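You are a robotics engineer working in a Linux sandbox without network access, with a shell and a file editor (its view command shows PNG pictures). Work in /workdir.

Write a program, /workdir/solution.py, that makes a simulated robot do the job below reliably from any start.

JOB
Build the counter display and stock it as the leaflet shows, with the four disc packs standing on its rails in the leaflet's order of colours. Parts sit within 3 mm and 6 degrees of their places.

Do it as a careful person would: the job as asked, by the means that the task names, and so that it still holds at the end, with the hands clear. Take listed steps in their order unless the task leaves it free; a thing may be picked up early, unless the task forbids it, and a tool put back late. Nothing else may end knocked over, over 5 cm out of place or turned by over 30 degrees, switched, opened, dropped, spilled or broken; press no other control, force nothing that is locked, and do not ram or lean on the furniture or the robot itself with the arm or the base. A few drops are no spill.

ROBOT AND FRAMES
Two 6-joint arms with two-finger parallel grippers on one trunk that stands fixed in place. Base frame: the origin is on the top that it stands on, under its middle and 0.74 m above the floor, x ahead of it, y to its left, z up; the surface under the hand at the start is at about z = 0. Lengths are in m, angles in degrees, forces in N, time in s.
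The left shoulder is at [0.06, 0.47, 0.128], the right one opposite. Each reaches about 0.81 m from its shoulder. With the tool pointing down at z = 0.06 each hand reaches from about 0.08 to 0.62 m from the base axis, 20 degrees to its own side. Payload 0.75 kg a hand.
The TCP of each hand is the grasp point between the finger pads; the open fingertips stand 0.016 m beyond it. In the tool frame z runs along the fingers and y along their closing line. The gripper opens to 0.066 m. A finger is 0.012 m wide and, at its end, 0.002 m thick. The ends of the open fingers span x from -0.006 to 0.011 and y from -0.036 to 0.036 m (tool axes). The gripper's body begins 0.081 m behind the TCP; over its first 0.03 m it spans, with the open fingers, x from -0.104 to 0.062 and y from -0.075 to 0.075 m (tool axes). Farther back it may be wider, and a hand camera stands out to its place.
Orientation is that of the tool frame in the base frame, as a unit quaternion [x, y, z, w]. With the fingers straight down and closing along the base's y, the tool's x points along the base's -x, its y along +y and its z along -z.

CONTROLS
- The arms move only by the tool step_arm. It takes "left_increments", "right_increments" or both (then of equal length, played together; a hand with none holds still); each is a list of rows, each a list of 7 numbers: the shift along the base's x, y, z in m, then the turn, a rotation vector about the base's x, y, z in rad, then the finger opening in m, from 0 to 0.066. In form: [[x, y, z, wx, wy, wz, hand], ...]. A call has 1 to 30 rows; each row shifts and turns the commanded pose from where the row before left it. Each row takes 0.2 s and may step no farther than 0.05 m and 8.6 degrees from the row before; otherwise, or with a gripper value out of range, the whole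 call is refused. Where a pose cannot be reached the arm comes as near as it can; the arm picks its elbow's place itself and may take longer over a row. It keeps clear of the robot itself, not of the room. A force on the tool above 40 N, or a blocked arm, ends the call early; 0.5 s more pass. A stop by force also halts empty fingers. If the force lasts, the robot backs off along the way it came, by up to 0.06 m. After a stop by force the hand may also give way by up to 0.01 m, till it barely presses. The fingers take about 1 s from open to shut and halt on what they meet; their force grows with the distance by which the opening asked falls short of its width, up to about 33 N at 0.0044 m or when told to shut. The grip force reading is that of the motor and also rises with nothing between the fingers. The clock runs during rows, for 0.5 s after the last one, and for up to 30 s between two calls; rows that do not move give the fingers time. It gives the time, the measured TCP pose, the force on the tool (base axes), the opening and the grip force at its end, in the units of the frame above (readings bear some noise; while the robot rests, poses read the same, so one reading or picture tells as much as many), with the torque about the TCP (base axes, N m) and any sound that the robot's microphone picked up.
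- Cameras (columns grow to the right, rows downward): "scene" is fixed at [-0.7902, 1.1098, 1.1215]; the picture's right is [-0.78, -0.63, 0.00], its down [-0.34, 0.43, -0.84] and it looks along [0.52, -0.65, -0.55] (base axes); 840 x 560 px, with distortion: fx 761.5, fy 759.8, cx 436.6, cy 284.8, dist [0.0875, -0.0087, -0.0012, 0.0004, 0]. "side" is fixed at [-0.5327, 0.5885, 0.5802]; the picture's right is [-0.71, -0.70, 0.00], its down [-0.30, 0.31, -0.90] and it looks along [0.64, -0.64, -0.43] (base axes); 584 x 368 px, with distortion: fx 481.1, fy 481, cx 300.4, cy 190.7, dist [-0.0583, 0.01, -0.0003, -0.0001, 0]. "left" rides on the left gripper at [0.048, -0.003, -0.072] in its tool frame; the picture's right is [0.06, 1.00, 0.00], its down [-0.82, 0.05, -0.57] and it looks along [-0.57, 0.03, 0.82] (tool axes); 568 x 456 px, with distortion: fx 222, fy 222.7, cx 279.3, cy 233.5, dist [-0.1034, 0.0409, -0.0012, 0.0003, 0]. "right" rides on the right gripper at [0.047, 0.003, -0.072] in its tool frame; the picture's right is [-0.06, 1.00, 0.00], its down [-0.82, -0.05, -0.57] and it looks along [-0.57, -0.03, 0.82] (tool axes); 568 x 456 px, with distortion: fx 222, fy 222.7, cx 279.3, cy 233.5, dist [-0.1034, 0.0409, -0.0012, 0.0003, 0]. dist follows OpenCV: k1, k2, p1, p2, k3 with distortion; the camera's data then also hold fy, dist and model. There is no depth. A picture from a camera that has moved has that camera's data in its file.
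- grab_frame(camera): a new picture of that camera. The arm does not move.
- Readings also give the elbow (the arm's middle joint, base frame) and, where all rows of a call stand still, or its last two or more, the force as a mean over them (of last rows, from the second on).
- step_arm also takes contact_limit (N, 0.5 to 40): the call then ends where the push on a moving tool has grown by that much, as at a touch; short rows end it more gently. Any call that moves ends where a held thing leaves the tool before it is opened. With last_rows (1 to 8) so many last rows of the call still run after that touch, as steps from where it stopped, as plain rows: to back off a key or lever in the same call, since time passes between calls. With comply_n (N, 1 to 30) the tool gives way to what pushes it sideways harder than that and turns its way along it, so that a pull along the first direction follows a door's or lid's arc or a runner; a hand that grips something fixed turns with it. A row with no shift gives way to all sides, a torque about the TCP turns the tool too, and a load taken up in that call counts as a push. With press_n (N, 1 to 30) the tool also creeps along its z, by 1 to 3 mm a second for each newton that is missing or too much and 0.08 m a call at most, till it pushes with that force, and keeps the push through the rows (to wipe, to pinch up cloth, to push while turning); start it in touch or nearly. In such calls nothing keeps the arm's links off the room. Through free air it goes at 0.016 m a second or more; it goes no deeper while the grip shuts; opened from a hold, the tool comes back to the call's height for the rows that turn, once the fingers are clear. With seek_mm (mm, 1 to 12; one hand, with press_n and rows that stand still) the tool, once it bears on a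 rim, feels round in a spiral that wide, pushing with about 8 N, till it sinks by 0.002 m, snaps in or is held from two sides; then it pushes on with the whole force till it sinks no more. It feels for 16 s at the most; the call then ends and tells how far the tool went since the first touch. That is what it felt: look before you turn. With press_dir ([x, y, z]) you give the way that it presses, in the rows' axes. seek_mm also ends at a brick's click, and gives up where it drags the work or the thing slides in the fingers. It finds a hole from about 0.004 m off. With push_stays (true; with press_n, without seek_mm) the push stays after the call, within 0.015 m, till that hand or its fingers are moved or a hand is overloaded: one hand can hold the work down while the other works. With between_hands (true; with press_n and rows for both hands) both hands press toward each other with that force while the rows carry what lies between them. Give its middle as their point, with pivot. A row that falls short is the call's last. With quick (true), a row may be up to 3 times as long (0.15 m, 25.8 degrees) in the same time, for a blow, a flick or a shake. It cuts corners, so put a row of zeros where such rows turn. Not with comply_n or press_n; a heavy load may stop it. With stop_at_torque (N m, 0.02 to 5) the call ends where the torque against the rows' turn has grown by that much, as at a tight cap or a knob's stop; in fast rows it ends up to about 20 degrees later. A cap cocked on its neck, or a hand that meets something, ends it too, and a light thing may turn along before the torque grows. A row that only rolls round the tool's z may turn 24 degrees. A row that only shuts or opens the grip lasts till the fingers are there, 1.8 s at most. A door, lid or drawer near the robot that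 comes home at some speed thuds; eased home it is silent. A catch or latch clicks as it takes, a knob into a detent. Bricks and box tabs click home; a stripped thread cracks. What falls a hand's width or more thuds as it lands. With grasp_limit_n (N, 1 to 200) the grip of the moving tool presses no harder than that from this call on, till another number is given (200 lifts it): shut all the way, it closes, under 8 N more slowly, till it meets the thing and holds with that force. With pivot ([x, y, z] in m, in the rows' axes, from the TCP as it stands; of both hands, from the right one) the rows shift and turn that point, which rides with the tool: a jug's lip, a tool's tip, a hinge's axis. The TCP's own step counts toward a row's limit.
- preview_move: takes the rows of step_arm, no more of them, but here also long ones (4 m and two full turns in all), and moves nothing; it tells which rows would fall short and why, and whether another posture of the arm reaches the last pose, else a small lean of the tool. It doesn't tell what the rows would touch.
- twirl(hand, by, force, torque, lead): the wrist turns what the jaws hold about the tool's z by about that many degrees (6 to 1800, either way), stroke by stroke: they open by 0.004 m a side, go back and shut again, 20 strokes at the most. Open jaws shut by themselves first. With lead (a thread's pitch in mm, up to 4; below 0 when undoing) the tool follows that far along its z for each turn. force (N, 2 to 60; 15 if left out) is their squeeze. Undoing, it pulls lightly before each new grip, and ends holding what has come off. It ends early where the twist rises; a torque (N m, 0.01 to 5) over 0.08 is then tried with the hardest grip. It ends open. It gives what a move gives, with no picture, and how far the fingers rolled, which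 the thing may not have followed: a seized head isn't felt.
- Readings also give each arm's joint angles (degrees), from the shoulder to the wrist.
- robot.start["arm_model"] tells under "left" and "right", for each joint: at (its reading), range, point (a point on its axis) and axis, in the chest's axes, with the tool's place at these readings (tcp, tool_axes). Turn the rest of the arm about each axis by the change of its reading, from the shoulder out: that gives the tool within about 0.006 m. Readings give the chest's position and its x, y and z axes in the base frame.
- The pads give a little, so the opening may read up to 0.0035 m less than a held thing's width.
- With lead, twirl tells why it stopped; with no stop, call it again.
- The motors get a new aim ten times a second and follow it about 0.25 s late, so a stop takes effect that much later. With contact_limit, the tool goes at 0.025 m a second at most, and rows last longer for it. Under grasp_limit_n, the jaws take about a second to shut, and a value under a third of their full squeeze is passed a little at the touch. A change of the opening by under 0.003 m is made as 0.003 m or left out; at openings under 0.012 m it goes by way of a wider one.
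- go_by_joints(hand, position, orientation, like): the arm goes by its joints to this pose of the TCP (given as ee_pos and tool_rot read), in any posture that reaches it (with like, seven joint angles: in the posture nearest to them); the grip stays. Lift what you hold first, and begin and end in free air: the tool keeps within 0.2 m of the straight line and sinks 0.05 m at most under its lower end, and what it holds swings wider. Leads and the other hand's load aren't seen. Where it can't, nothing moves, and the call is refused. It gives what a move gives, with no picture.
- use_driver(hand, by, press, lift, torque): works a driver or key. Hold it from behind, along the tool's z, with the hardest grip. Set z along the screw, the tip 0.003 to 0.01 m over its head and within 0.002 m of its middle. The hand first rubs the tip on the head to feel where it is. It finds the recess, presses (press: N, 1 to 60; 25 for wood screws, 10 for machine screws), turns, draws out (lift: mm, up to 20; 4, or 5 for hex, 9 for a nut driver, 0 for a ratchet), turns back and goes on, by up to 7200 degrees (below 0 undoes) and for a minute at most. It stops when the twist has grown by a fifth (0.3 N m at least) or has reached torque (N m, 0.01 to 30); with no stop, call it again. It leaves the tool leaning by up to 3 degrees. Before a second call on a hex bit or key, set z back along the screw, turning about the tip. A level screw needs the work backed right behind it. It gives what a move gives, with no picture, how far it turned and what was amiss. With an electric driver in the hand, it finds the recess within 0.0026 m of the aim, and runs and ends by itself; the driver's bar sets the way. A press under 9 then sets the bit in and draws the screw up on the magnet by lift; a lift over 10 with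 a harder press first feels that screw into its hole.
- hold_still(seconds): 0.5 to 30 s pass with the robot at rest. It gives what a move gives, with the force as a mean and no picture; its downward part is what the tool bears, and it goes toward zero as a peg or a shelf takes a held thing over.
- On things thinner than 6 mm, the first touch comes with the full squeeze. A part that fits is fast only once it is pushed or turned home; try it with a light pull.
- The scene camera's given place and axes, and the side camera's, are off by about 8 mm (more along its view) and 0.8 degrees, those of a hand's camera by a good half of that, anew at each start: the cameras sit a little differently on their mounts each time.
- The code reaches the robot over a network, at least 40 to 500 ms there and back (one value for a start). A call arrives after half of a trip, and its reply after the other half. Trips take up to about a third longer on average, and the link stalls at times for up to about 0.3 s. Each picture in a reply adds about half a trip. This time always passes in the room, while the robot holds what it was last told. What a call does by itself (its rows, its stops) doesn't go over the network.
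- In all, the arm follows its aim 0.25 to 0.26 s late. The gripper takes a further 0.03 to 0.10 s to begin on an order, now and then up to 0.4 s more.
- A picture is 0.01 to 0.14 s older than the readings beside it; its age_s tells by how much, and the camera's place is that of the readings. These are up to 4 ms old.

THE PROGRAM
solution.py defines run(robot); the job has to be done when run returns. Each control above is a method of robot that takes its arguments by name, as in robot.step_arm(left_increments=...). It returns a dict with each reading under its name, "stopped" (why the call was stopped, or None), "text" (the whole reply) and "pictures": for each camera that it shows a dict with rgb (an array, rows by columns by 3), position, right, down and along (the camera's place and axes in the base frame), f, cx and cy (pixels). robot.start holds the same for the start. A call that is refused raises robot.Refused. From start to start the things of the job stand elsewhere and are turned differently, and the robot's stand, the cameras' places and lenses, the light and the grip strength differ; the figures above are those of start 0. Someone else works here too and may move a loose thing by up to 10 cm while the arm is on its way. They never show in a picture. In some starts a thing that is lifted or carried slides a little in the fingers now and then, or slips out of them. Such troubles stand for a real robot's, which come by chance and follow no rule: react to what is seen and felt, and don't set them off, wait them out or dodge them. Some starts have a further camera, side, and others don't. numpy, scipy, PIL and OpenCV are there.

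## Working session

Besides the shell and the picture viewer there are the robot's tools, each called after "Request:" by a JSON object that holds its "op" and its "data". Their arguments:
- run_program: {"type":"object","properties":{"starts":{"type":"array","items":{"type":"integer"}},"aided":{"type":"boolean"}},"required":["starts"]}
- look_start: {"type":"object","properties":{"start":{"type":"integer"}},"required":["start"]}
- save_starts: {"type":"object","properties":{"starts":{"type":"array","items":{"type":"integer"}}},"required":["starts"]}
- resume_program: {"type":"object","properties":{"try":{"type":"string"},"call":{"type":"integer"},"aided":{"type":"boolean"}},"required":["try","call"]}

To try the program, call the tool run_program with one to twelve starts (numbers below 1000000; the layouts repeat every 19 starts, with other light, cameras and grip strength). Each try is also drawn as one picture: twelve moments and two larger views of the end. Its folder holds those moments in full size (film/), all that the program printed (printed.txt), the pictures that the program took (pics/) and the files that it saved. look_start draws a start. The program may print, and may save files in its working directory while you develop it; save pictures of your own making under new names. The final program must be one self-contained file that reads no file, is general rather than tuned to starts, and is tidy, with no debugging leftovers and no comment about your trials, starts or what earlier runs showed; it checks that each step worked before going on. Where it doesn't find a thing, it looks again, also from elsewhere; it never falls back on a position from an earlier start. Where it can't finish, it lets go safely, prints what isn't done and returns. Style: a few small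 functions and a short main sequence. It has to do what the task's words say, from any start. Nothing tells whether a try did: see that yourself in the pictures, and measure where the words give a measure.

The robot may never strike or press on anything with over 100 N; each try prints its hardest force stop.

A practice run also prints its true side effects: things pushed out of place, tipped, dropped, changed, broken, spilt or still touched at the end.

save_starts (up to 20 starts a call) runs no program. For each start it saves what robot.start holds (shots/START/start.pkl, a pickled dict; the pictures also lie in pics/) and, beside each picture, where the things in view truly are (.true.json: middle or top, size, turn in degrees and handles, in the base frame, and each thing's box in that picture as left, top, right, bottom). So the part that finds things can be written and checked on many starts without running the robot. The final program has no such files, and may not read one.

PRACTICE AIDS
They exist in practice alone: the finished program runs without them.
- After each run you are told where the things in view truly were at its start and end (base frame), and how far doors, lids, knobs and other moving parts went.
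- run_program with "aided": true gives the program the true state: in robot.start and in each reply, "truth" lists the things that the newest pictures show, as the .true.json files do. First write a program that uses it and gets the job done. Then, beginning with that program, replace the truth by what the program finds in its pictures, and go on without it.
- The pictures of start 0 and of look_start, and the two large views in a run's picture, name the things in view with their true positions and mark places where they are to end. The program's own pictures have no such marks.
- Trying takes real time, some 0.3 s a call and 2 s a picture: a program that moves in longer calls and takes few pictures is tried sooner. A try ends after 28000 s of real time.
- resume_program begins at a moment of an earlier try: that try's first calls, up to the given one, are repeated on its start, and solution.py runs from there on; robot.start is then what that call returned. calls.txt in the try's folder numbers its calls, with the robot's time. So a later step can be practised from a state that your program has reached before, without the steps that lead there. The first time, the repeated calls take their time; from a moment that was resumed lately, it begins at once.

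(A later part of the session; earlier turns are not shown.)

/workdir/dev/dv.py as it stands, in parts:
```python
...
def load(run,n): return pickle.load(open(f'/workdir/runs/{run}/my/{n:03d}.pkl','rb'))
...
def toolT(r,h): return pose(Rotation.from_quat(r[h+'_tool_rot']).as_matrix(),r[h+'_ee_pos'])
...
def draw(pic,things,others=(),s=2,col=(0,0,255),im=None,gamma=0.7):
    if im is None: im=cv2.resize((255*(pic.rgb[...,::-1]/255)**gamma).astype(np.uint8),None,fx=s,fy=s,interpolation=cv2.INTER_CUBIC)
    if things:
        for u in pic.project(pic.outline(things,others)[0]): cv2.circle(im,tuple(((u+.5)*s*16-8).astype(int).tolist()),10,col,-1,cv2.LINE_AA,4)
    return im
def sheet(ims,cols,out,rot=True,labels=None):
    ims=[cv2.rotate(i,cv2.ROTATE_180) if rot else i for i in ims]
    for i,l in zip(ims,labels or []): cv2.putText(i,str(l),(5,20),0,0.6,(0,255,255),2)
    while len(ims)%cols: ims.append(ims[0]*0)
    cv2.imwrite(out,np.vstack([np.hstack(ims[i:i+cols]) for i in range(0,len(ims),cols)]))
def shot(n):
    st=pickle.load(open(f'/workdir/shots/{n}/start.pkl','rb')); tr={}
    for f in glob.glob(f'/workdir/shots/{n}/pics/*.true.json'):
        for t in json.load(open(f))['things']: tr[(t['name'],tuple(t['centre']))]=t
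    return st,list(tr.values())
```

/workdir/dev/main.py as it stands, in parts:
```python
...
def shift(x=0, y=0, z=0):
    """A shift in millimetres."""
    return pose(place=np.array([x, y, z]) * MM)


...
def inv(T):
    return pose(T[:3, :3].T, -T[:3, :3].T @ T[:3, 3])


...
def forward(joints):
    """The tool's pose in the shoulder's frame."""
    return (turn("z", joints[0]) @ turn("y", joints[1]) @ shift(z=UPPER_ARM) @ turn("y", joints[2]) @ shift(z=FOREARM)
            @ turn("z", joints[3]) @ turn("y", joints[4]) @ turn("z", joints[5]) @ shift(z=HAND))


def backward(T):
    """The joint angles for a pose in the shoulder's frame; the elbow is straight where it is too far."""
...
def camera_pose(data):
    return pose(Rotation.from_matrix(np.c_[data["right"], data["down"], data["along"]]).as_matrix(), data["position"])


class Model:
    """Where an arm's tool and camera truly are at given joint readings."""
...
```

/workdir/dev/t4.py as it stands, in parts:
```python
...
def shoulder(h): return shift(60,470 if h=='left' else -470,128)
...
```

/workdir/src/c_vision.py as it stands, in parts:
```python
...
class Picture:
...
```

```bash
cd /workdir && cat src/c_vision.py src/d_kin.py src/e_arm.py
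```

```text
# ---------------------------------------------------------------- pictures

class Thing:
    def __init__(self, name, shape, place):
        self.name, self.shape, self.pose = name, shape, place


def finger_hulls(opening):
    """Convex pieces of the two fingers in the tool frame."""
    pieces = ([(11.5, -1, 17), (0.5, -1, 16), (11.5, 4, 17), (0.5, 4, 16), (23, 5, -40), (23, 24, -40),
               (-28, 6, -48), (-28, 24, -48)],
              [(x, y, z) for x, z in ((22, -39), (28, -46), (28, -56), (20, -64), (-28, -46), (-24, -64))
               for y in (5.5, 36)],
              [(x, y, z) for x in (-22, 21) for y in (5.5, 36) for z in (-60, -81)])
    return [(np.array(piece) * MM + [0, opening / 2, 0]) * [1, side, 1] for piece in pieces for side in (-1, 1)]


class Picture:
    def __init__(self, data, arm, joints, opening):
        self.rgb = data["rgb"].astype(np.float32)
        self.arm, self.joints, self.opening = arm, joints, opening
        self.focal, self.centre = np.array([data["f"], data["fy"]]), np.array([data["cx"], data["cy"]])
        self.lens = data["dist"]
        self.size = np.array(self.rgb.shape[1::-1])
        self.place()

    def place(self):
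        self.tool = self.arm.model.tool(self.joints)
        self.camera = self.tool @ self.arm.model.mount
        self.fingers = [ConvexHull(carry(self.tool, hull)).equations for hull in finger_hulls(self.opening)]

    def project(self, points):
        p = carry(inv(self.camera), points)
        x, y = np.moveaxis(p[..., :2] / np.maximum(p[..., 2:], 1e-3), -1, 0).clip(-3, 3)
        k1, k2, p1, p2, _ = self.lens
        r = x * x + y * y
        gain = 1 + k1 * r + k2 * r * r
        bent = np.stack([x * gain + 2 * p1 * x * y + p2 * (r + 2 * x * x),
                         y * gain + 2 * p2 * x * y + p1 * (r + 2 * y * y)], -1)
        return bent * self.focal + self.centre

    def shows(self, points, things=()):
        """Whether points are in the picture, and hidden neither by the fingers nor by these things."""
        eye, pixels = self.camera[:3, 3], self.project(points)
        seen = ((pixels > 3) & (pixels < self.size - 4)).all(1) & ((points - eye) @ self.camera[:3, 2] > 0.01)
        for planes in self.fingers:
            rate = (points - eye) @ planes[:, :3].T
            t = -(planes[:, :3] @ eye + planes[:, 3]) / (rate + 1e-15)
            seen &= np.where(rate < 0, t, 0).max(1).clip(0) > np.where(rate >= 0, t, 1).min(1).clip(None, 1)
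        for thing in things:
            back = inv(thing.pose)
            seen[seen] = ~thing.shape.hides(carry(back, points[seen]), carry(back, eye))
        return seen

    def sample(self, image, pixels):
        return cv2.remap(image, pixels.astype(np.float32), None, cv2.INTER_CUBIC, borderMode=cv2.BORDER_REPLICATE)

    def outline(self, things, others=()):
        """The edge points of these things that the picture shows, and their edges' directions."""
        rows = []
        for thing in things:
            shape = thing.shape
            sight = unit(carry(inv(thing.pose), self.camera[:3, 3]) - shape.points)
            f1, f2 = (sight * shape.n1).sum(1), (sight * shape.n2).sum(1)
            keep = ((f1 * f2 < 0) | (np.minimum(f1, f2) > 0.12) & ~shape.curved)
            keep &= np.abs((sight * shape.along).sum(1)) < 0.95
            lifted = shape.points + 0.3 * MM * unit(shape.n1 + shape.n2)
            keep[keep] = self.shows(carry(thing.pose, lifted[keep]), [*things, *others])
            rows.append(np.c_[carry(thing.pose, shape.points[keep]), shape.along[keep] @ thing.pose[:3, :3].T])
        return np.split(np.vstack(rows), 2, 1)

    def edges(self, pixels, normals, reach, count=6):
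        """Offsets and strengths of the likeliest edges along each normal."""
        steps = np.arange(-reach - 2, reach + 2.01, 0.5)
        line = pixels[:, None] + steps[:, None] * normals[:, None]
        aside = normals[:, None, ::-1] * [1, -1]
        profile = np.mean([self.sample(self.rgb, line + k * aside) for k in (-1.6, -0.8, 0, 0.8, 1.6)], 0)
        change = profile[:, 3:] - profile[:, :-3]
        grey = change.mean(2, keepdims=True)
        slope = np.linalg.norm(grey + 2 * (change - grey), axis=2)
        left, middle, right = slope[:, :-2], slope[:, 1:-1], slope[:, 2:]
        where = steps[2:-3] + 0.25 + 0.25 * (left - right) / np.minimum(left - 2 * middle + right, -1e-6)
        sharp = np.maximum(middle - cv2.blur(slope, (13, 1))[:, 1:-1] * 0.8, 0) * (middle >= np.maximum(left, right))
        strength = sharp ** 2 / (sharp ** 2 + 30)
        best = np.argsort(-strength, 1)[:, :count]
        return np.take_along_axis(where, best, 1), np.take_along_axis(strength, best, 1)


def doubt(frame, sizes):
    """The covariance of a small motion about the base's origin, from uncertainties in some frame."""
    R, p = frame[:3, :3], frame[:3, 3]
    lever = np.block([[R, np.cross(p, R.T).T], [np.zeros((3, 3)), R]]) * sizes
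    return lever @ lever.T


def align(picture, things, covariance, others=(), tries=60):
    """The rigid motion that lays these things' edges on those in the picture, and how well they then match."""
    values, vectors = np.linalg.eigh(covariance)
    root = vectors * np.sqrt(values.clip(1e-14))
    state, motion, match, sure = np.zeros(6), np.eye(4), 0.0, covariance
    for scatter, starts, most in ((1.0, tries, 250), (0.3, tries // 2, 400), (0.0, 1, 1500), (0.0, 1, 1500)):
        moved = [Thing(t.name, t.shape, motion @ t.pose) for t in things]
        points, along = picture.outline(moved, others)
        if len(points) < 12:
            return motion, 0.0, covariance
        pick = RANDOM.permutation(len(points))[:most]
        points, along = points[pick], along[pick]
        pixels = picture.project(points)
        rates = np.stack([picture.project(points + 1e-5 * e) - pixels for e in np.eye(3)], 2) / 1e-5
        tangents = np.einsum("nij,nj->ni", rates, along)
        normals = unit(tangents)[:, ::-1] * [1, -1]
        pull = np.einsum("ni,nij->nj", normals, rates)
        J = np.c_[pull, np.cross(points, pull)] @ root
        reach = min(3 + 2.5 * scatter * np.percentile(np.linalg.norm(J, axis=1), 90), 60)
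        where, strength = picture.edges(pixels, normals, reach)
        steps = scatter * RANDOM.normal(size=(starts, 6)) * np.linspace(0, 1.5, starts)[:, None] ** 0.5
        share = min(1.0, 60 / len(points))
        for width in np.geomspace(max(reach / 8, 1.0), 1.0 if scatter else 0.6, 8):
            miss = where - (steps @ J.T)[..., None]
            near = strength * np.exp(-0.5 * (miss / width) ** 2)
            near *= share / (near.sum(2, keepdims=True) + 0.2) / width ** 2
            normal = (J.T * near.sum(2)[:, None]) @ J + np.eye(6)
            steps += np.linalg.solve(normal, ((near * miss).sum(2) @ J - steps - state)[..., None])[..., 0]
        miss = where - (steps @ J.T)[..., None]
        matches = (strength * np.exp(-0.5 * (miss / (1.2 if scatter else 0.8)) ** 2)).max(2).mean(1)
        best = np.argmax(matches - 0.003 * ((steps + state) ** 2).sum(1))
        state, match, sure = state + steps[best], matches[best], root @ np.linalg.inv(normal[best]) @ root.T
        step, middle = root @ steps[best], points.mean(0)
        motion = pose(place=middle + step[:3] + np.cross(step[3:], middle)) @ nudge(np.r_[0, 0, 0, step[3:]]) \
            @ pose(place=-middle) @ motion
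    return motion, match, sure


# ---------------------------------------------------------------- arms

UPPER_ARM, FOREARM, HAND = 305.94, 300.0, 200.0
JOINT_LIMITS = np.array([(-170, 170), (-88, 78), (16, 160), (-170, 170), (8, 122), (-170, 170)])
ERROR_SIZES = np.r_[spread(5, 5, 8, 0.5, 0.5, 0.5), spread(5, 5, 0.3, 0.3, 0.3, 0.3), 2, 1, 1, 3, 2, 1]


def forward(joints):
    """The tool's pose in the shoulder's frame."""
    return (turn("z", joints[0]) @ turn("y", joints[1]) @ shift(z=UPPER_ARM) @ turn("y", joints[2]) @ shift(z=FOREARM)
            @ turn("z", joints[3]) @ turn("y", joints[4]) @ turn("z", joints[5]) @ shift(z=HAND))


def backward(T):
    """The joint angles for a pose in the shoulder's frame; the elbow is straight where it is too far."""
    x, y, z = T[:3, 3] / MM - HAND * T[:3, 2]
    bend = math.acos(min(1, max(-1, (x * x + y * y + z * z - UPPER_ARM ** 2 - FOREARM ** 2) / (2 * UPPER_ARM * FOREARM))))
    lean = math.atan2(math.hypot(x, y), z) - math.atan2(FOREARM * math.sin(bend), UPPER_ARM + FOREARM * math.cos(bend))
    waist = math.atan2(y, x)
    M = (turn("z", waist / DEG) @ turn("y", (lean + bend) / DEG)).T @ T
    return np.degrees([waist, lean, bend, math.atan2(M[1, 2], M[0, 2]), math.acos(min(1, max(-1, M[2, 2]))),
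                       math.atan2(M[2, 1], -M[2, 0])])


def camera_pose(data):
    return pose(Rotation.from_matrix(np.c_[data["right"], data["down"], data["along"]]).as_matrix(), data["position"])


class Model:
    """Where an arm's tool and camera truly are at given joint readings."""

    def __init__(self, shoulder, mount, errors=np.zeros(18)):
        self.mount = mount @ nudge(errors[:6])
        self.stand = shoulder @ nudge(errors[6:12])
        self.zeros = errors[12:]

    def tool(self, joints):
        return self.stand @ forward(joints + self.zeros)

    def joints(self, tool):
        return backward(inv(self.stand) @ tool) - self.zeros


PLAY = np.array([0.35, 0.75, 0.45, 0.2, 0.2, 0.5])
STIFFNESS = np.array([43, 265, 227, 10.4, 45, 10.4]) * DEG
DOWN = turn("y", 180)
WIDE = 0.066


def grid(x, y, z, step):
    """Points on the surface of a box (mm)."""
    axes = [np.linspace(a, b, math.ceil((b - a) / step) + 1) for a, b in (x, y, z)]
    points = np.array(list(itertools.product(*axes)))
    return points[((points == points.min(0)) | (points == points.max(0))).any(1)] * MM


FINGER = np.vstack([grid((x0, x1), (y0, y1), (z, z), 7 if z > -20 else 12) for z, x0, x1, y0, y1 in (
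    (17, 0, 10, 0, 2), (10, -3, 11, 0.5, 5), (2, -6, 12, 1, 8), (-8, -10, 14, 2, 12), (-20, -16, 17, 3, 18),
    (-34, -22, 21, 5, 25), (-48, -30, 26, 6, 28), (-62, -30, 22, 7, 28))])
PALM = np.vstack([grid((-34, 16), (-76, 76), (-102, -74), 13), grid((28, 62), (-12, 12), (-96, -69), 12),
                  grid((-110, -45), (-26, 26), (-138, -88), 17), grid((-40, 28), (-30, 30), (-215, -120), 24)])


def hand_points(opening):
    finger = FINGER + [0, opening / 2, 0]
    return np.vstack([finger, finger * [1, -1, 1], PALM])


def clearance(points, things, most=0.03):
    """The least distance from the points to the table and to these things, up to `most`."""
    least = min(most, points[:, 2].min())
    for thing in things:
        local = carry(inv(thing.pose), points)
        near = local[np.maximum(thing.shape.low - local, local - thing.shape.high).max(1) < max(least, 0.002)]
        if len(near):
            least = min(least, thing.shape.distance(near).min())
    return least


def margin(joints):
    return np.minimum(joints - JOINT_LIMITS[:, 0], JOINT_LIMITS[:, 1] - joints).min()


class Arm:
    def __init__(self, robot, name, y):
        self.robot, self.name = robot, name
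        self.shoulder = shift(60, y, 128)
        self.read(robot.start)
        self.aim, self.sag, self.side = self.joints, np.array([0, -0.8, -0.3, 0, 0, 0]), np.zeros(6)
        self.asked = self.opening
        self.mount = inv(self.shoulder @ forward(self.joints)) @ camera_pose(robot.start["pictures"][name])
        self.model = Model(self.shoulder, self.mount)
        self.load, self.grip = None, None

    def read(self, reply):
        reading = pose(Rotation.from_quat(reply[self.name + "_tool_rot"]).as_matrix(), reply[self.name + "_ee_pos"])
        self.joints = backward(inv(self.shoulder) @ reading)
        self.opening = reply[self.name + "_opening"]
        self.reply = reply

    @property
    def tool(self):
        return self.model.tool(self.joints)

    def look(self):
        data = self.robot.grab_frame(camera=self.name)["pictures"][self.name]
        self.joints = backward(inv(self.shoulder) @ camera_pose(data) @ inv(self.mount))
        return Picture(data, self, self.joints, self.opening)

    def body(self, joints, opening, load=None):
        """Points on the hand, the forearm and a load that is given as points in the tool frame."""
        tool = self.model.tool(joints)
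        forearm = self.model.stand @ turn("z", joints[0]) @ turn("y", joints[1]) @ shift(z=UPPER_ARM) \
            @ turn("y", joints[2])
        points = hand_points(opening) if load is None else np.vstack([hand_points(opening), load])
        return np.vstack([carry(tool, points), carry(forearm, FOREARM_POINTS)])

    def drive(self, aims, speed=1.0, rest=2):
        """Runs the joints' aims through these values, in rows that are short enough."""
        rows, last = [], forward(self.aim)
        for aim in [*aims, *[aims[-1]] * rest]:
            count = np.abs((aim - self.aim) / [3.5, 3, 4, 7, 7, 7]).max()
            count = max(count, np.linalg.norm(offset(inv(last) @ forward(aim))[3:]) / (6 * DEG)) / speed
            for joints in np.linspace(self.aim, aim, int(count) + 2)[1:]:
                T = forward(joints)
                rows.append([*(T[:3, 3] - last[:3, 3]), *offset(T @ inv(last))[3:], self.asked])
                last = T
            self.aim = aim
        for i in range(0, len(rows), 30):
            reply = self.robot.step_arm(**{self.name + "_increments": np.array(rows[i:i + 30]).tolist()})
            self.read(reply)
            if reply["stopped"] or "out of reach" in reply["text"]:
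                self.aim, self.side = self.joints, np.zeros(6)
                raise Trouble(f"the {self.name} arm was stopped: {reply['stopped']}")

    def follow(self, path, speed=1.0, rest=2):
        """Leads the joints along a path, allowing for their sag and for the play that friction leaves."""
        aims, last = [], self.joints
        for joints in path:
            self.side = np.clip(self.side + (joints - last) / 0.15, -1, 1)
            aims.append(joints + self.sag + PLAY * self.side)
            last = joints
        self.drive(aims, speed, rest)

    def line(self, start, goal):
        """Joint angles along the straight line between two poses of the tool."""
        step = np.r_[goal[:3, 3] - start[:3, 3], offset(goal @ inv(start))[3:]]
        count = int(max(np.linalg.norm(step[:3]) / 0.006, np.linalg.norm(step[3:]) / (3 * DEG))) + 1
        return [self.model.joints(pose(place=start[:3, 3]) @ nudge(step * s) @ pose(start[:3, :3]))
                for s in np.arange(1, count + 1) / count]

    def route(self, start, goal, things, opening, load=None):
        """The lowest of a few arched paths in joint space that keeps well clear of the things."""
        def gap(joints):
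            return clearance(self.body(joints, opening, load), things)

        def raised(joints, height, tuck):
            T = self.model.tool(joints)
            T[:2, 3] -= tuck * unit(T[:2, 3] - self.shoulder[:2, 3])
            T[2, 3] = max(T[2, 3], height)
            return np.clip(self.model.joints(T), *(JOINT_LIMITS + [3, -3]).T)

        best, best_path, ends = -np.inf, None, (gap(start), gap(goal))
        for tuck, height in itertools.product((0, 0.06, 0.14), (0, 0.12, 0.16, 0.2, 0.25, 0.3)):
            path = [start, raised(start, height, 0), raised(start, height, tuck), raised(goal, height, tuck),
                    raised(goal, height, 0), goal]
            steps = np.vstack([np.linspace(a, b, int(np.abs((b - a) / [2, 2, 3, 6, 6, 8]).max()) + 2)[1:]
                               for a, b in zip(path, path[1:])])
            places = np.array([self.model.tool(joints)[:3, 3] for joints in (start, *steps)])
            wanted = np.minimum(*[end + 0.15 * np.linalg.norm(places[1:] - places[i], axis=1)
                                  for i, end in zip((0, -1), ends)]).clip(None, 0.025)
            spare = 0
            for joints, want in zip(steps, wanted):
                spare = min(spare, gap(joints) - want)
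                if spare < best:
                    break
            if spare > best:
                best, best_path = spare, path[1:]
            if best > -0.002:
                break
        if best < -0.015:
            raise Trouble(f"no clear way for the {self.name} arm")
        return best_path

    def travel(self, goal, things, speed=1.0):
        load = None if self.load is None else carry(inv(self.grip), self.load.shape.points[::4])
        self.follow(self.route(self.joints, goal, [t for t in things if t is not self.load],
                               max(self.opening, self.asked) if load is None else self.opening, load), speed, rest=3)


FOREARM_POINTS = grid((-30, 30), (-30, 30), (0, 320), 60)


def views(arm, target, things, distances, count=300):
    """Joint angles, drawn at random, at which the hand is clear of the things and its camera faces the target."""
    found = []
    for yaw, pitch, roll, distance in RANDOM.uniform((-180, -30, -20, distances[0]), (180, 40, 20, distances[1]), (count, 4)):
        tool = turn("z", yaw) @ turn("y", -pitch) @ turn("x", roll) @ DOWN
        tool[:3, 3] = target - tool[:3, :3] @ (arm.mount[:3, 3] + distance * np.array([-0.35, 0, 0.94]))
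        joints = arm.model.joints(tool)
        if margin(joints) > 8 and clearance(arm.body(joints, WIDE), things) > 0.025:
            found.append(joints)
    return found
```

```bash
cd /workdir && cat solution.py dev/dv.py dev/t4.py dev/rv.py dev/rec.py dev/fake.py
```

```text
import sys; sys.path.insert(0,'/workdir/dev')
from main import *
from rec import Rec
import pickle
def diverse(c,n):
    c=np.array(c); w=np.array([1,1,1,1,1,.5]); ch=[int(np.argmin(c[:,5]))]
    while len(ch)<n: ch.append(int(np.argmax(np.linalg.norm((c[:,None]-c[ch])*w,axis=2).min(1))))
    return sorted(c[ch],key=lambda q:q[5])
UN=[Thing('u',Shape(None,slab('xyz',0,120,-100,700,-700,700),slab('xyz',0,270,450,700,-700,700),step=200),np.eye(4)),Thing('pole',POLE,np.eye(4))]
def run(robot):
    robot=Rec(robot); L=Arm(robot,'left',470); R=Arm(robot,'right',-470); out=[]
    park=lambda a,sg: a.travel(np.array([-15.*sg,-22,105,0,97,0]),UN)
    park(R,-1)
    for a,sg in ((L,1),(R,-1)):
        V=diverse(views(a,np.array([.29,.01,.02]),UN,(.2,.33),1500),7)
        for t in ((.5,0,.1),(.46,.28*sg,0),(.3,.38*sg,0),(.15,.25*sg,0),(.14,0,0)):
            c=views(a,np.array(t),UN,(.27,.36),600); V+=diverse(c,2) if len(c)>1 else []
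        for q in V:
            try: a.travel(q,UN)
            except Trouble as e: print(e,len(out))
            data=robot.grab_frame(camera=a.name)['pictures'][a.name]; out.append(dict(data,camera=a.name,last={k:v for k,v in robot.last.items() if k not in('pictures','arm_model')}))
        park(a,sg)
    pickle.dump(out,open('survey.pkl','wb'))
import sys,pickle,json,glob,os,time; sys.path.insert(0,'/workdir/dev')
from main import *
import xlib
np.set_printoptions(suppress=True,linewidth=200)
def load(run,n): return pickle.load(open(f'/workdir/runs/{run}/my/{n:03d}.pkl','rb'))
def camT(p): return pose(np.c_[p['right'],p['down'],p['along']],p['position'])
def toolT(r,h): return pose(Rotation.from_quat(r[h+'_tool_rot']).as_matrix(),r[h+'_ee_pos'])
def mkpic(p,off=(0,0,0)):
    h=p['camera']; T=toolT(p['last'],h); M=shift(*off)@inv(T)@camT(p)
    return Picture(p,T@M,T,p['last'][h+'_opening'])
def tpose(t): return pose(place=t['centre'])@turn('z',t['yaw'])
def draw(pic,things,others=(),s=2,col=(0,0,255),im=None,gamma=0.7):
    if im is None: im=cv2.resize((255*(pic.rgb[...,::-1]/255)**gamma).astype(np.uint8),None,fx=s,fy=s,interpolation=cv2.INTER_CUBIC)
    if things:
        for u in pic.project(pic.outline(things,others)[0]): cv2.circle(im,tuple(((u+.5)*s*16-8).astype(int).tolist()),10,col,-1,cv2.LINE_AA,4)
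    return im
def sheet(ims,cols,out,rot=True,labels=None):
    ims=[cv2.rotate(i,cv2.ROTATE_180) if rot else i for i in ims]
    for i,l in zip(ims,labels or []): cv2.putText(i,str(l),(5,20),0,0.6,(0,255,255),2)
    while len(ims)%cols: ims.append(ims[0]*0)
    cv2.imwrite(out,np.vstack([np.hstack(ims[i:i+cols]) for i in range(0,len(ims),cols)]))
def shot(n):
    st=pickle.load(open(f'/workdir/shots/{n}/start.pkl','rb')); tr={}
    for f in glob.glob(f'/workdir/shots/{n}/pics/*.true.json'):
        for t in json.load(open(f))['things']: tr[(t['name'],tuple(t['centre']))]=t
    return st,list(tr.values())
from dv import *
S6=spread(1,1,1,1,1,1)
def shoulder(h): return shift(60,470 if h=='left' else -470,128)
def calib(run):
  B,out=pickle.load(open(f'/workdir/v/{run}.pkl','rb')); ms={}
  for h in ('left','right'):
    o=[x for x in out if x[1]==h][:23]; M0=o[0][5]
    qs=[backward(inv(shoulder(h))@x[7]@inv(M0)) for x in o]
    def res(u):
        m=Model(shoulder(h),M0,u*ERROR_SIZES)
        return np.r_[np.concatenate([offset(inv(m.tool(q)@m.mount@shift(z=120))@B@inv(x[3])@shift(z=120))/spread(.4,.4,.4,.12,.12,.12) for x,q in zip(o,qs)]),u]
    r=least_squares(res,np.zeros(18),loss='soft_l1'); print(h,r.x.round(1),np.sqrt((r.fun**2).mean()))
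    ms[h]=(Model(shoulder(h),M0,r.x*ERROR_SIZES),M0)
  return ms
def cpic(ms,p):
    h=p['camera']; m,M0=ms[h]; T=m.tool(backward(inv(shoulder(h))@camera_pose(p)@inv(M0)))
    return Picture(p,T@m.mount,T,p['last'][h+'_opening'])
if __name__=='__main__':
    for run in ('009_start3','009_start26'): pickle.dump(calib(run),open(f'/workdir/v/cal{run[9:]}.pkl','wb'))
from t4 import *
def rect(pic,F,xr,yr,s=4,grid=10,gamma=0.7):
    X,Y=np.meshgrid(np.arange(xr[0],xr[1],1/s),np.arange(yr[1],yr[0],-1/s))
    im=pic.sample(pic.rgb,pic.project(carry(F,np.stack([X,Y,0*X],-1)*MM)))[...,::-1]
    im=np.ascontiguousarray((255*(im.clip(0,255)/255)**gamma).astype(np.uint8))
    for x in range(-(-xr[0]//grid)*grid,xr[1],grid):
        if x%(2*grid)==0 or s*grid>35: cv2.putText(im,str(x),(int((x-xr[0])*s)-8,10),0,0.35,(0,255,255))
        for y in range(-(-yr[0]//grid)*grid,yr[1],grid): cv2.circle(im,(int((x-xr[0])*s),int((yr[1]-y)*s)),1,(0,255,0),-1)
    for y in range(-(-yr[0]//grid)*grid,yr[1],grid): cv2.putText(im,str(y),(0,int((yr[1]-y)*s)+3),0,0.35,(0,255,255))
    return im
ms=pickle.load(open('/workdir/v/cal3.pkl','rb')); tr=shot(3)[1]
def T(name,k=0): return tpose([t for t in tr if t['name']==name][k])
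def P(n,run='007_start3'): return cpic(ms,load(run,n))
import json,pickle,os,time
class Rec:
    """Logs calls and pictures."""
    def __init__(s,robot):
        s.r=robot; s.start=robot.start; s.Refused=robot.Refused; s.n=0; s.log=open('log.jsonl','w'); s.last=robot.start; s.note={}
        os.makedirs('my',exist_ok=True); pickle.dump(robot.start,open('start.pkl','wb'))
    def __getattr__(s,name):
        def f(**k):
            r=getattr(s.r,name)(**k); s.n+=1
            if 'left_ee_pos' in r: s.last=r
            d={a:b for a,b in r.items() if a not in('pictures','arm_model')}; d.update(n=s.n,call=name,args=k,**s.note)
            s.log.write(json.dumps(d,default=lambda o:o.tolist())+'\n'); s.log.flush()
            if name=='step_arm':
                ex=[l for l in r['text'].split('\n') if l.split(':')[0] not in s.start and 'joints allow' not in l and 'mean force' not in l]
                if r['stopped'] or ex: print('  !',s.n,r['stopped'],ex)
            return r
        return f
from dv import *
class Fake:
    Refused=RuntimeError
    def __init__(s,n):
        s.start=shot(n)[0]; s.T={h:toolT(s.start,h) for h in('left','right')}; s.op={h:.066 for h in s.T}; s.rows=0
        s.M={h:inv(s.T[h])@camera_pose(s.start['pictures'][h]) for h in s.T}
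    def step_arm(s,**k):
        for h in s.T:
            for r in k.get(h+'_increments',[]):
                assert np.linalg.norm(r[:3])<.05 and np.linalg.norm(r[3:6])<8.6*DEG,r
                s.T[h]=pose(Rotation.from_rotvec(r[3:6]).as_matrix()@s.T[h][:3,:3],s.T[h][:3,3]+r[:3]); s.op[h]=r[6]; s.rows+=1
        d={'stopped':None,'text':''}
        for h in s.T: d.update({h+'_ee_pos':s.T[h][:3,3].tolist(),h+'_tool_rot':Rotation.from_matrix(s.T[h][:3,:3]).as_quat().tolist(),h+'_opening':s.op[h]})
        return d
    def grab_frame(s,camera):
        C=s.T[camera]@s.M[camera]
        return {'text':'','pictures':{camera:dict(s.start['pictures'][camera],position=C[:3,3],right=C[:3,0],down=C[:3,1],along=C[:3,2])}}
```

```bash
cd /workdir && cat > dev/sv.py <<'EOF'
from dv import *
class A0:
    def __init__(s,st,name):
        s.name=name; s.shoulder=shift(60,470 if name=='left' else -470,128)
        q=backward(inv(s.shoulder)@toolT(st,name)); s.mount=inv(s.shoulder@forward(q))@camera_pose(st['pictures'][name]); s.model=Model(s.shoulder,s.mount)
def survey(n):
    d=f'/workdir/runs/011_start{n}/'; st=pickle.load(open(d+'start.pkl','rb')); out=pickle.load(open(d+'survey.pkl','rb'))
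    arms={h:A0(st,h) for h in('left','right')}; pics=[]
    for p in out:
        a=arms[p['camera']]; pics.append(Picture(p,a,backward(inv(a.shoulder)@camera_pose(p)@inv(a.mount)),p['last'][a.name+'_opening']))
    return st,arms,pics,shot(n)[1]
N=[19,20,22,23,24,25,28,30,31,33,37]
EOF
cd dev && python -c "
from sv import *
st,arms,pics,tr=survey(22)
sheet([draw(p,[],s=0.6) for p in pics],6,'/workdir/v/a.png',labels=range(40))
for t in tr: print(t)
"
```

```text
{'name': 'display base', 'centre': [0.279, 0.02, 0.011], 'size': [0.24, 0.145, 0.022], 'yaw': -87.0, 'tilt': 0, 'foot_top_z': [0.0, 0.022], 'box': [-60, -39, 239, 118]}
{'name': 'display side', 'centre': [0.377, 0.349, 0.069], 'size': [0.009, 0.12, 0.127], 'yaw': -112.0, 'tilt': 0, 'foot_top_z': [0.005, 0.132], 'box': [382, 116, 465, 240]}
{'name': 'display side', 'centre': [0.356, 0.299, 0.069], 'size': [0.009, 0.12, 0.127], 'yaw': -112.0, 'tilt': 0, 'foot_top_z': [0.005, 0.132], 'box': [337, 85, 428, 219]}
{'name': 'price tag', 'centre': [0.332, 0.252, 0.025], 'size': [0.044, 0.004, 0.041], 'yaw': -112.0, 'tilt': 0, 'foot_top_z': [0.005, 0.046], 'box': [319, 103, 361, 131]}
{'name': 'header sign', 'centre': [0.218, 0.317, 0.035], 'size': [0.23, 0.004, 0.06], 'yaw': -79.0, 'tilt': 0, 'foot_top_z': [0.005, 0.065], 'box': [304, 0, 317, 2]}
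{'name': 'beaded rail', 'centre': [0.202, -0.274, 0.019], 'size': [0.22, 0.018, 0.018], 'yaw': -99.0, 'tilt': 11, 'foot_top_z': [0.008, 0.029]}
{'name': 'beaded rail', 'centre': [0.253, -0.282, 0.019], 'size': [0.22, 0.018, 0.018], 'yaw': -99.0, 'tilt': 11, 'foot_top_z': [0.008, 0.029]}
{'name': 'disc pack', 'centre': [0.266, -0.454, 0.035], 'size': [0.02, 0.07, 0.07], 'yaw': 14.0, 'tilt': 0, 'foot_top_z': [0.0, 0.07]}
{'name': 'disc pack', 'centre': [0.419, -0.07, 0.035], 'size': [0.02, 0.07, 0.07], 'yaw': -156.0, 'tilt': 0, 'foot_top_z': [0.0, 0.07], 'box': [5, 153, 93, 195]}
{'name': 'disc pack', 'centre': [0.435, -0.38, 0.035], 'size': [0.02, 0.07, 0.07], 'yaw': -19.0, 'tilt': 0, 'foot_top_z': [0.0, 0.07]}
{'name': 'disc pack', 'centre': [0.132, -0.017, 0.035], 'size': [0.02, 0.07, 0.07], 'yaw': -140.0, 'tilt': 0, 'foot_top_z': [0.0, 0.07]}
{'name': 'parts rack', 'centre': [0.352, 0.301, 0.01], 'size': [0.15, 0.09, 0.02], 'yaw': -112.0, 'tilt': 0, 'foot_top_z': [0.0, 0.02], 'box': [296, 58, 450, 192]}
{'name': 'leaflet', 'centre': [0.566, 0.034, 0.133], 'size': [0.42, 0.193, 0.265], 'yaw': -87.0, 'tilt': 0, 'foot_top_z': [0.0, 0.265], 'box': [-58, 202, 315, 503]}
{'name': 'pack rest', 'centre': [0.37, -0.245, 0.007], 'size': [0.21, 0.068, 0.013], 'yaw': -90.0, 'tilt': 0, 'foot_top_z': [0.0, 0.013], 'box': [-28, 85, 15, 150]}
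{'name': 'sign rest', 'centre': [0.218, 0.317, 0.008], 'size': [0.12, 0.05, 0.016], 'yaw': -79.0, 'tilt': 0, 'foot_top_z': [0.0, 0.016], 'box': [360, -14, 516, 30]}
{'name': 'rail rest', 'centre': [0.227, -0.278, 0.011], 'size': [0.208, 0.09, 0.022], 'yaw': -99.0, 'tilt': 0, 'foot_top_z': [0.0, 0.022]}
```

View /workdir/v/a.png

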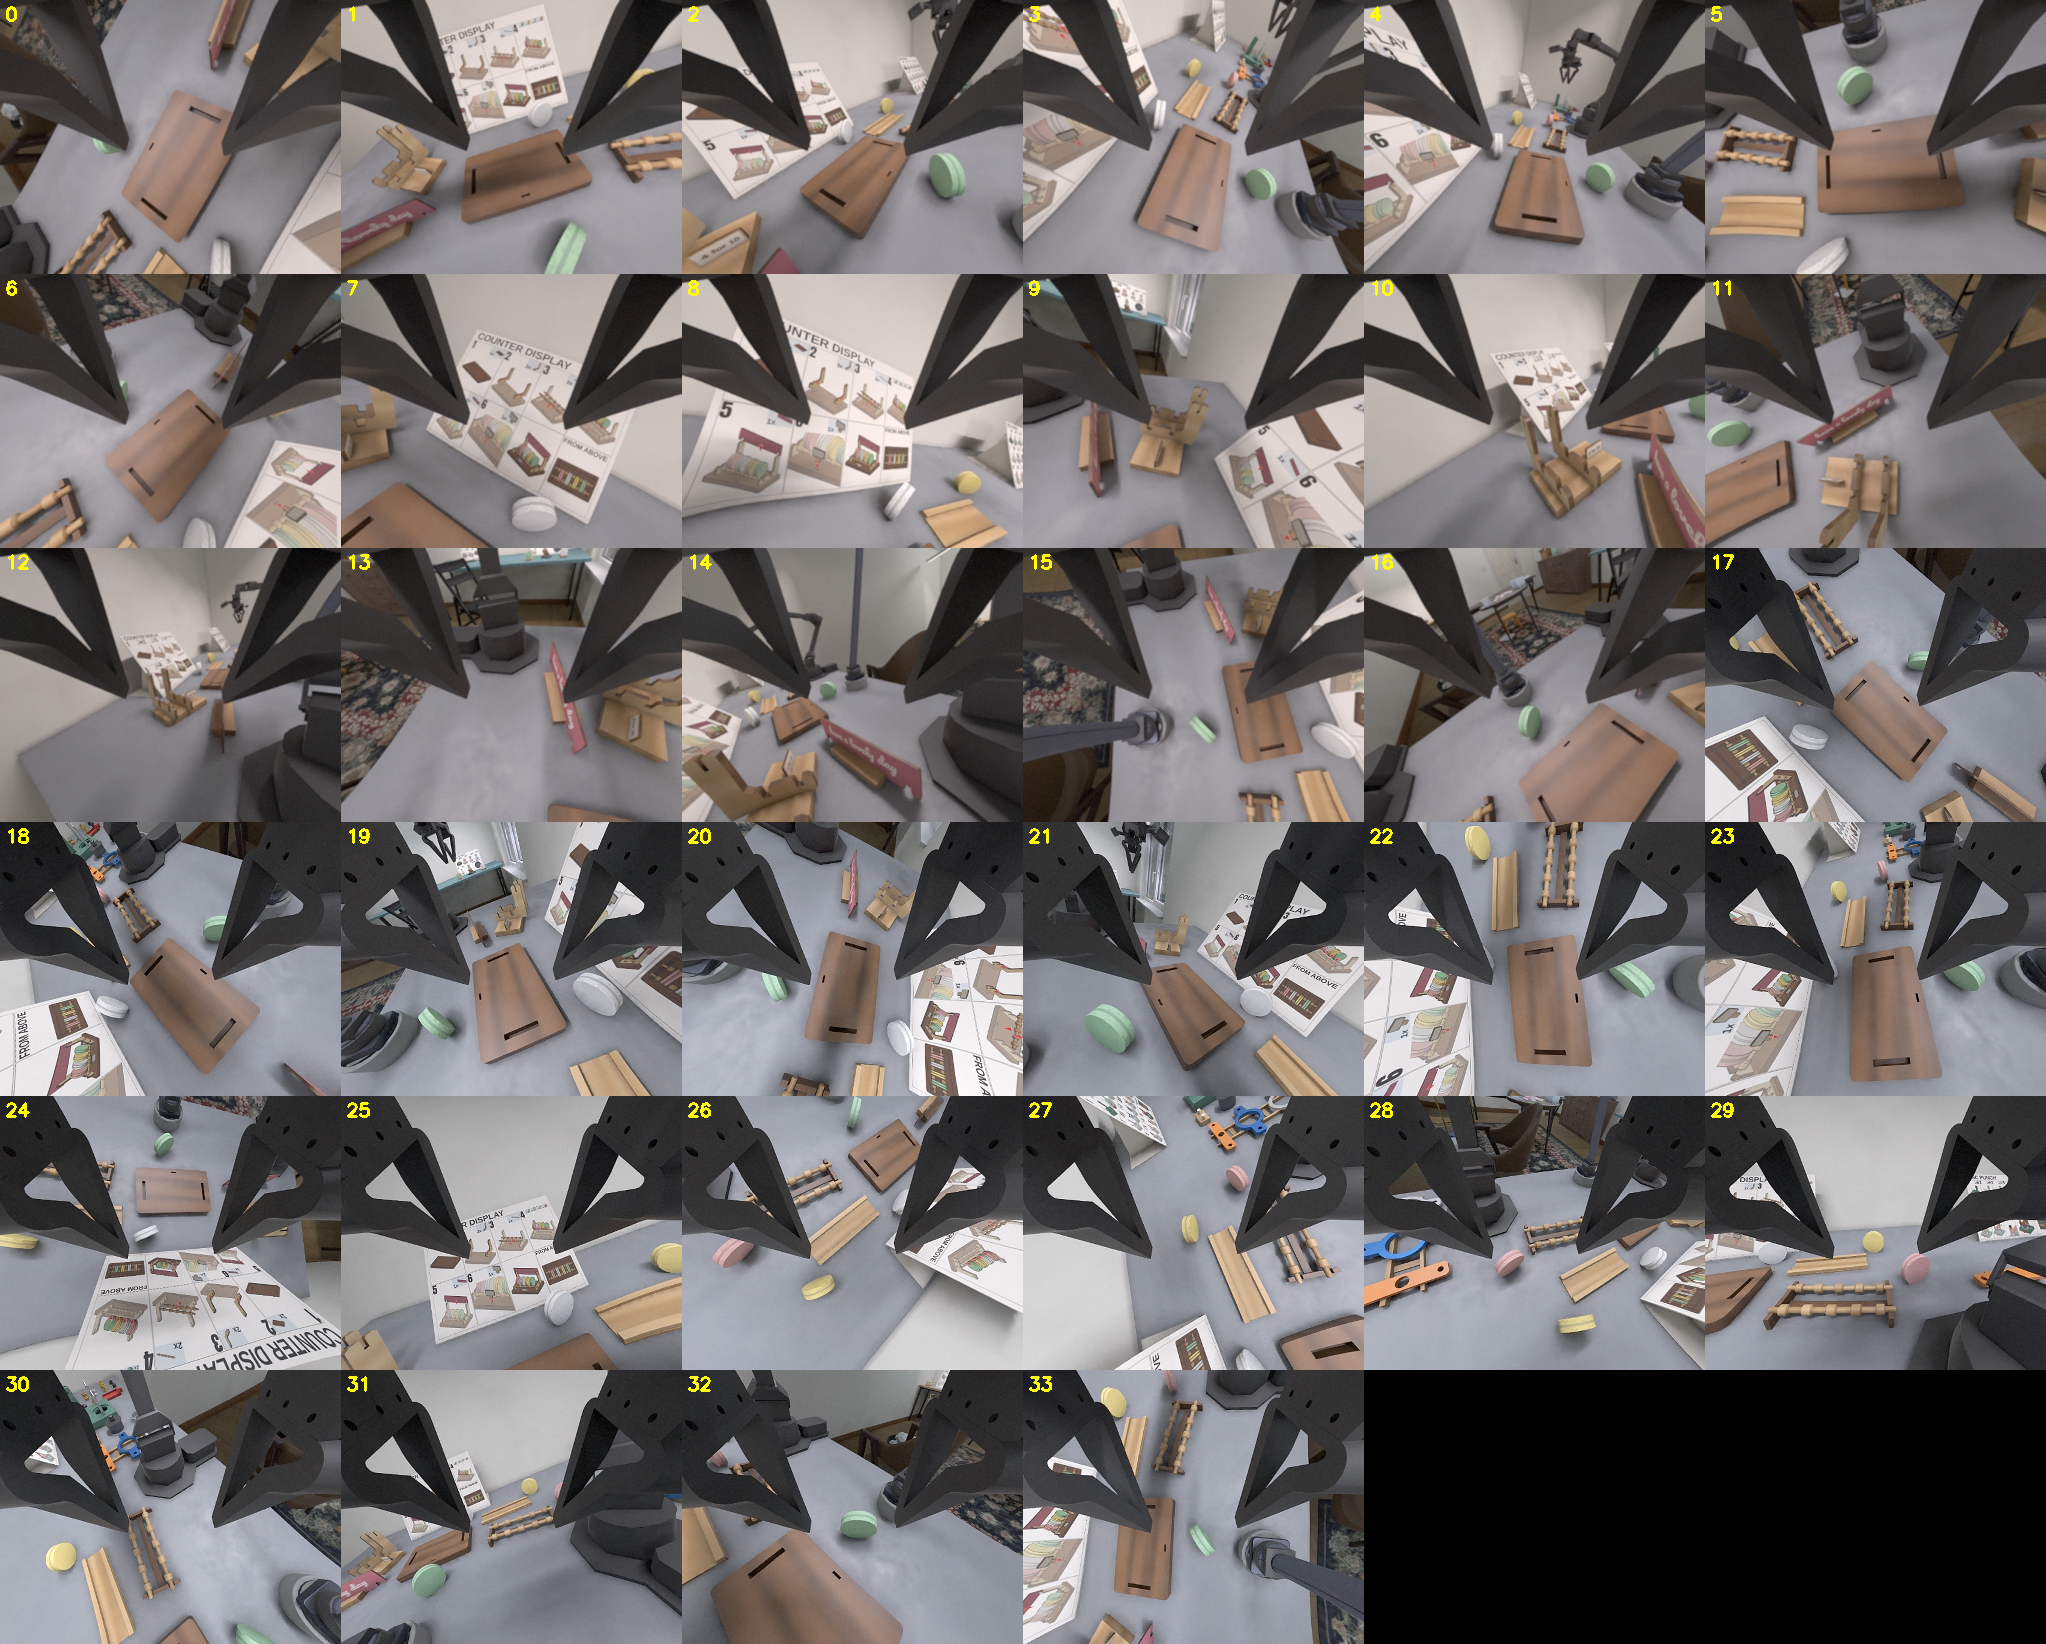

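```bash
cd /workdir/dev && python -c "
from sv import *
ims=[];lab=[]
for n in N:
    st,arms,pics,tr=survey(n)
    for k in (1,3,11,20,25,29): 
        ims.append(draw(pics[k],[],s=0.5,gamma=1)); lab.append(f'{n}/{k}')
sheet(ims[:36],6,'/workdir/v/a.png',labels=lab);sheet(ims[36:],6,'/workdir/v/b.png',labels=lab[36:])
"
```

```text
(no output)
```

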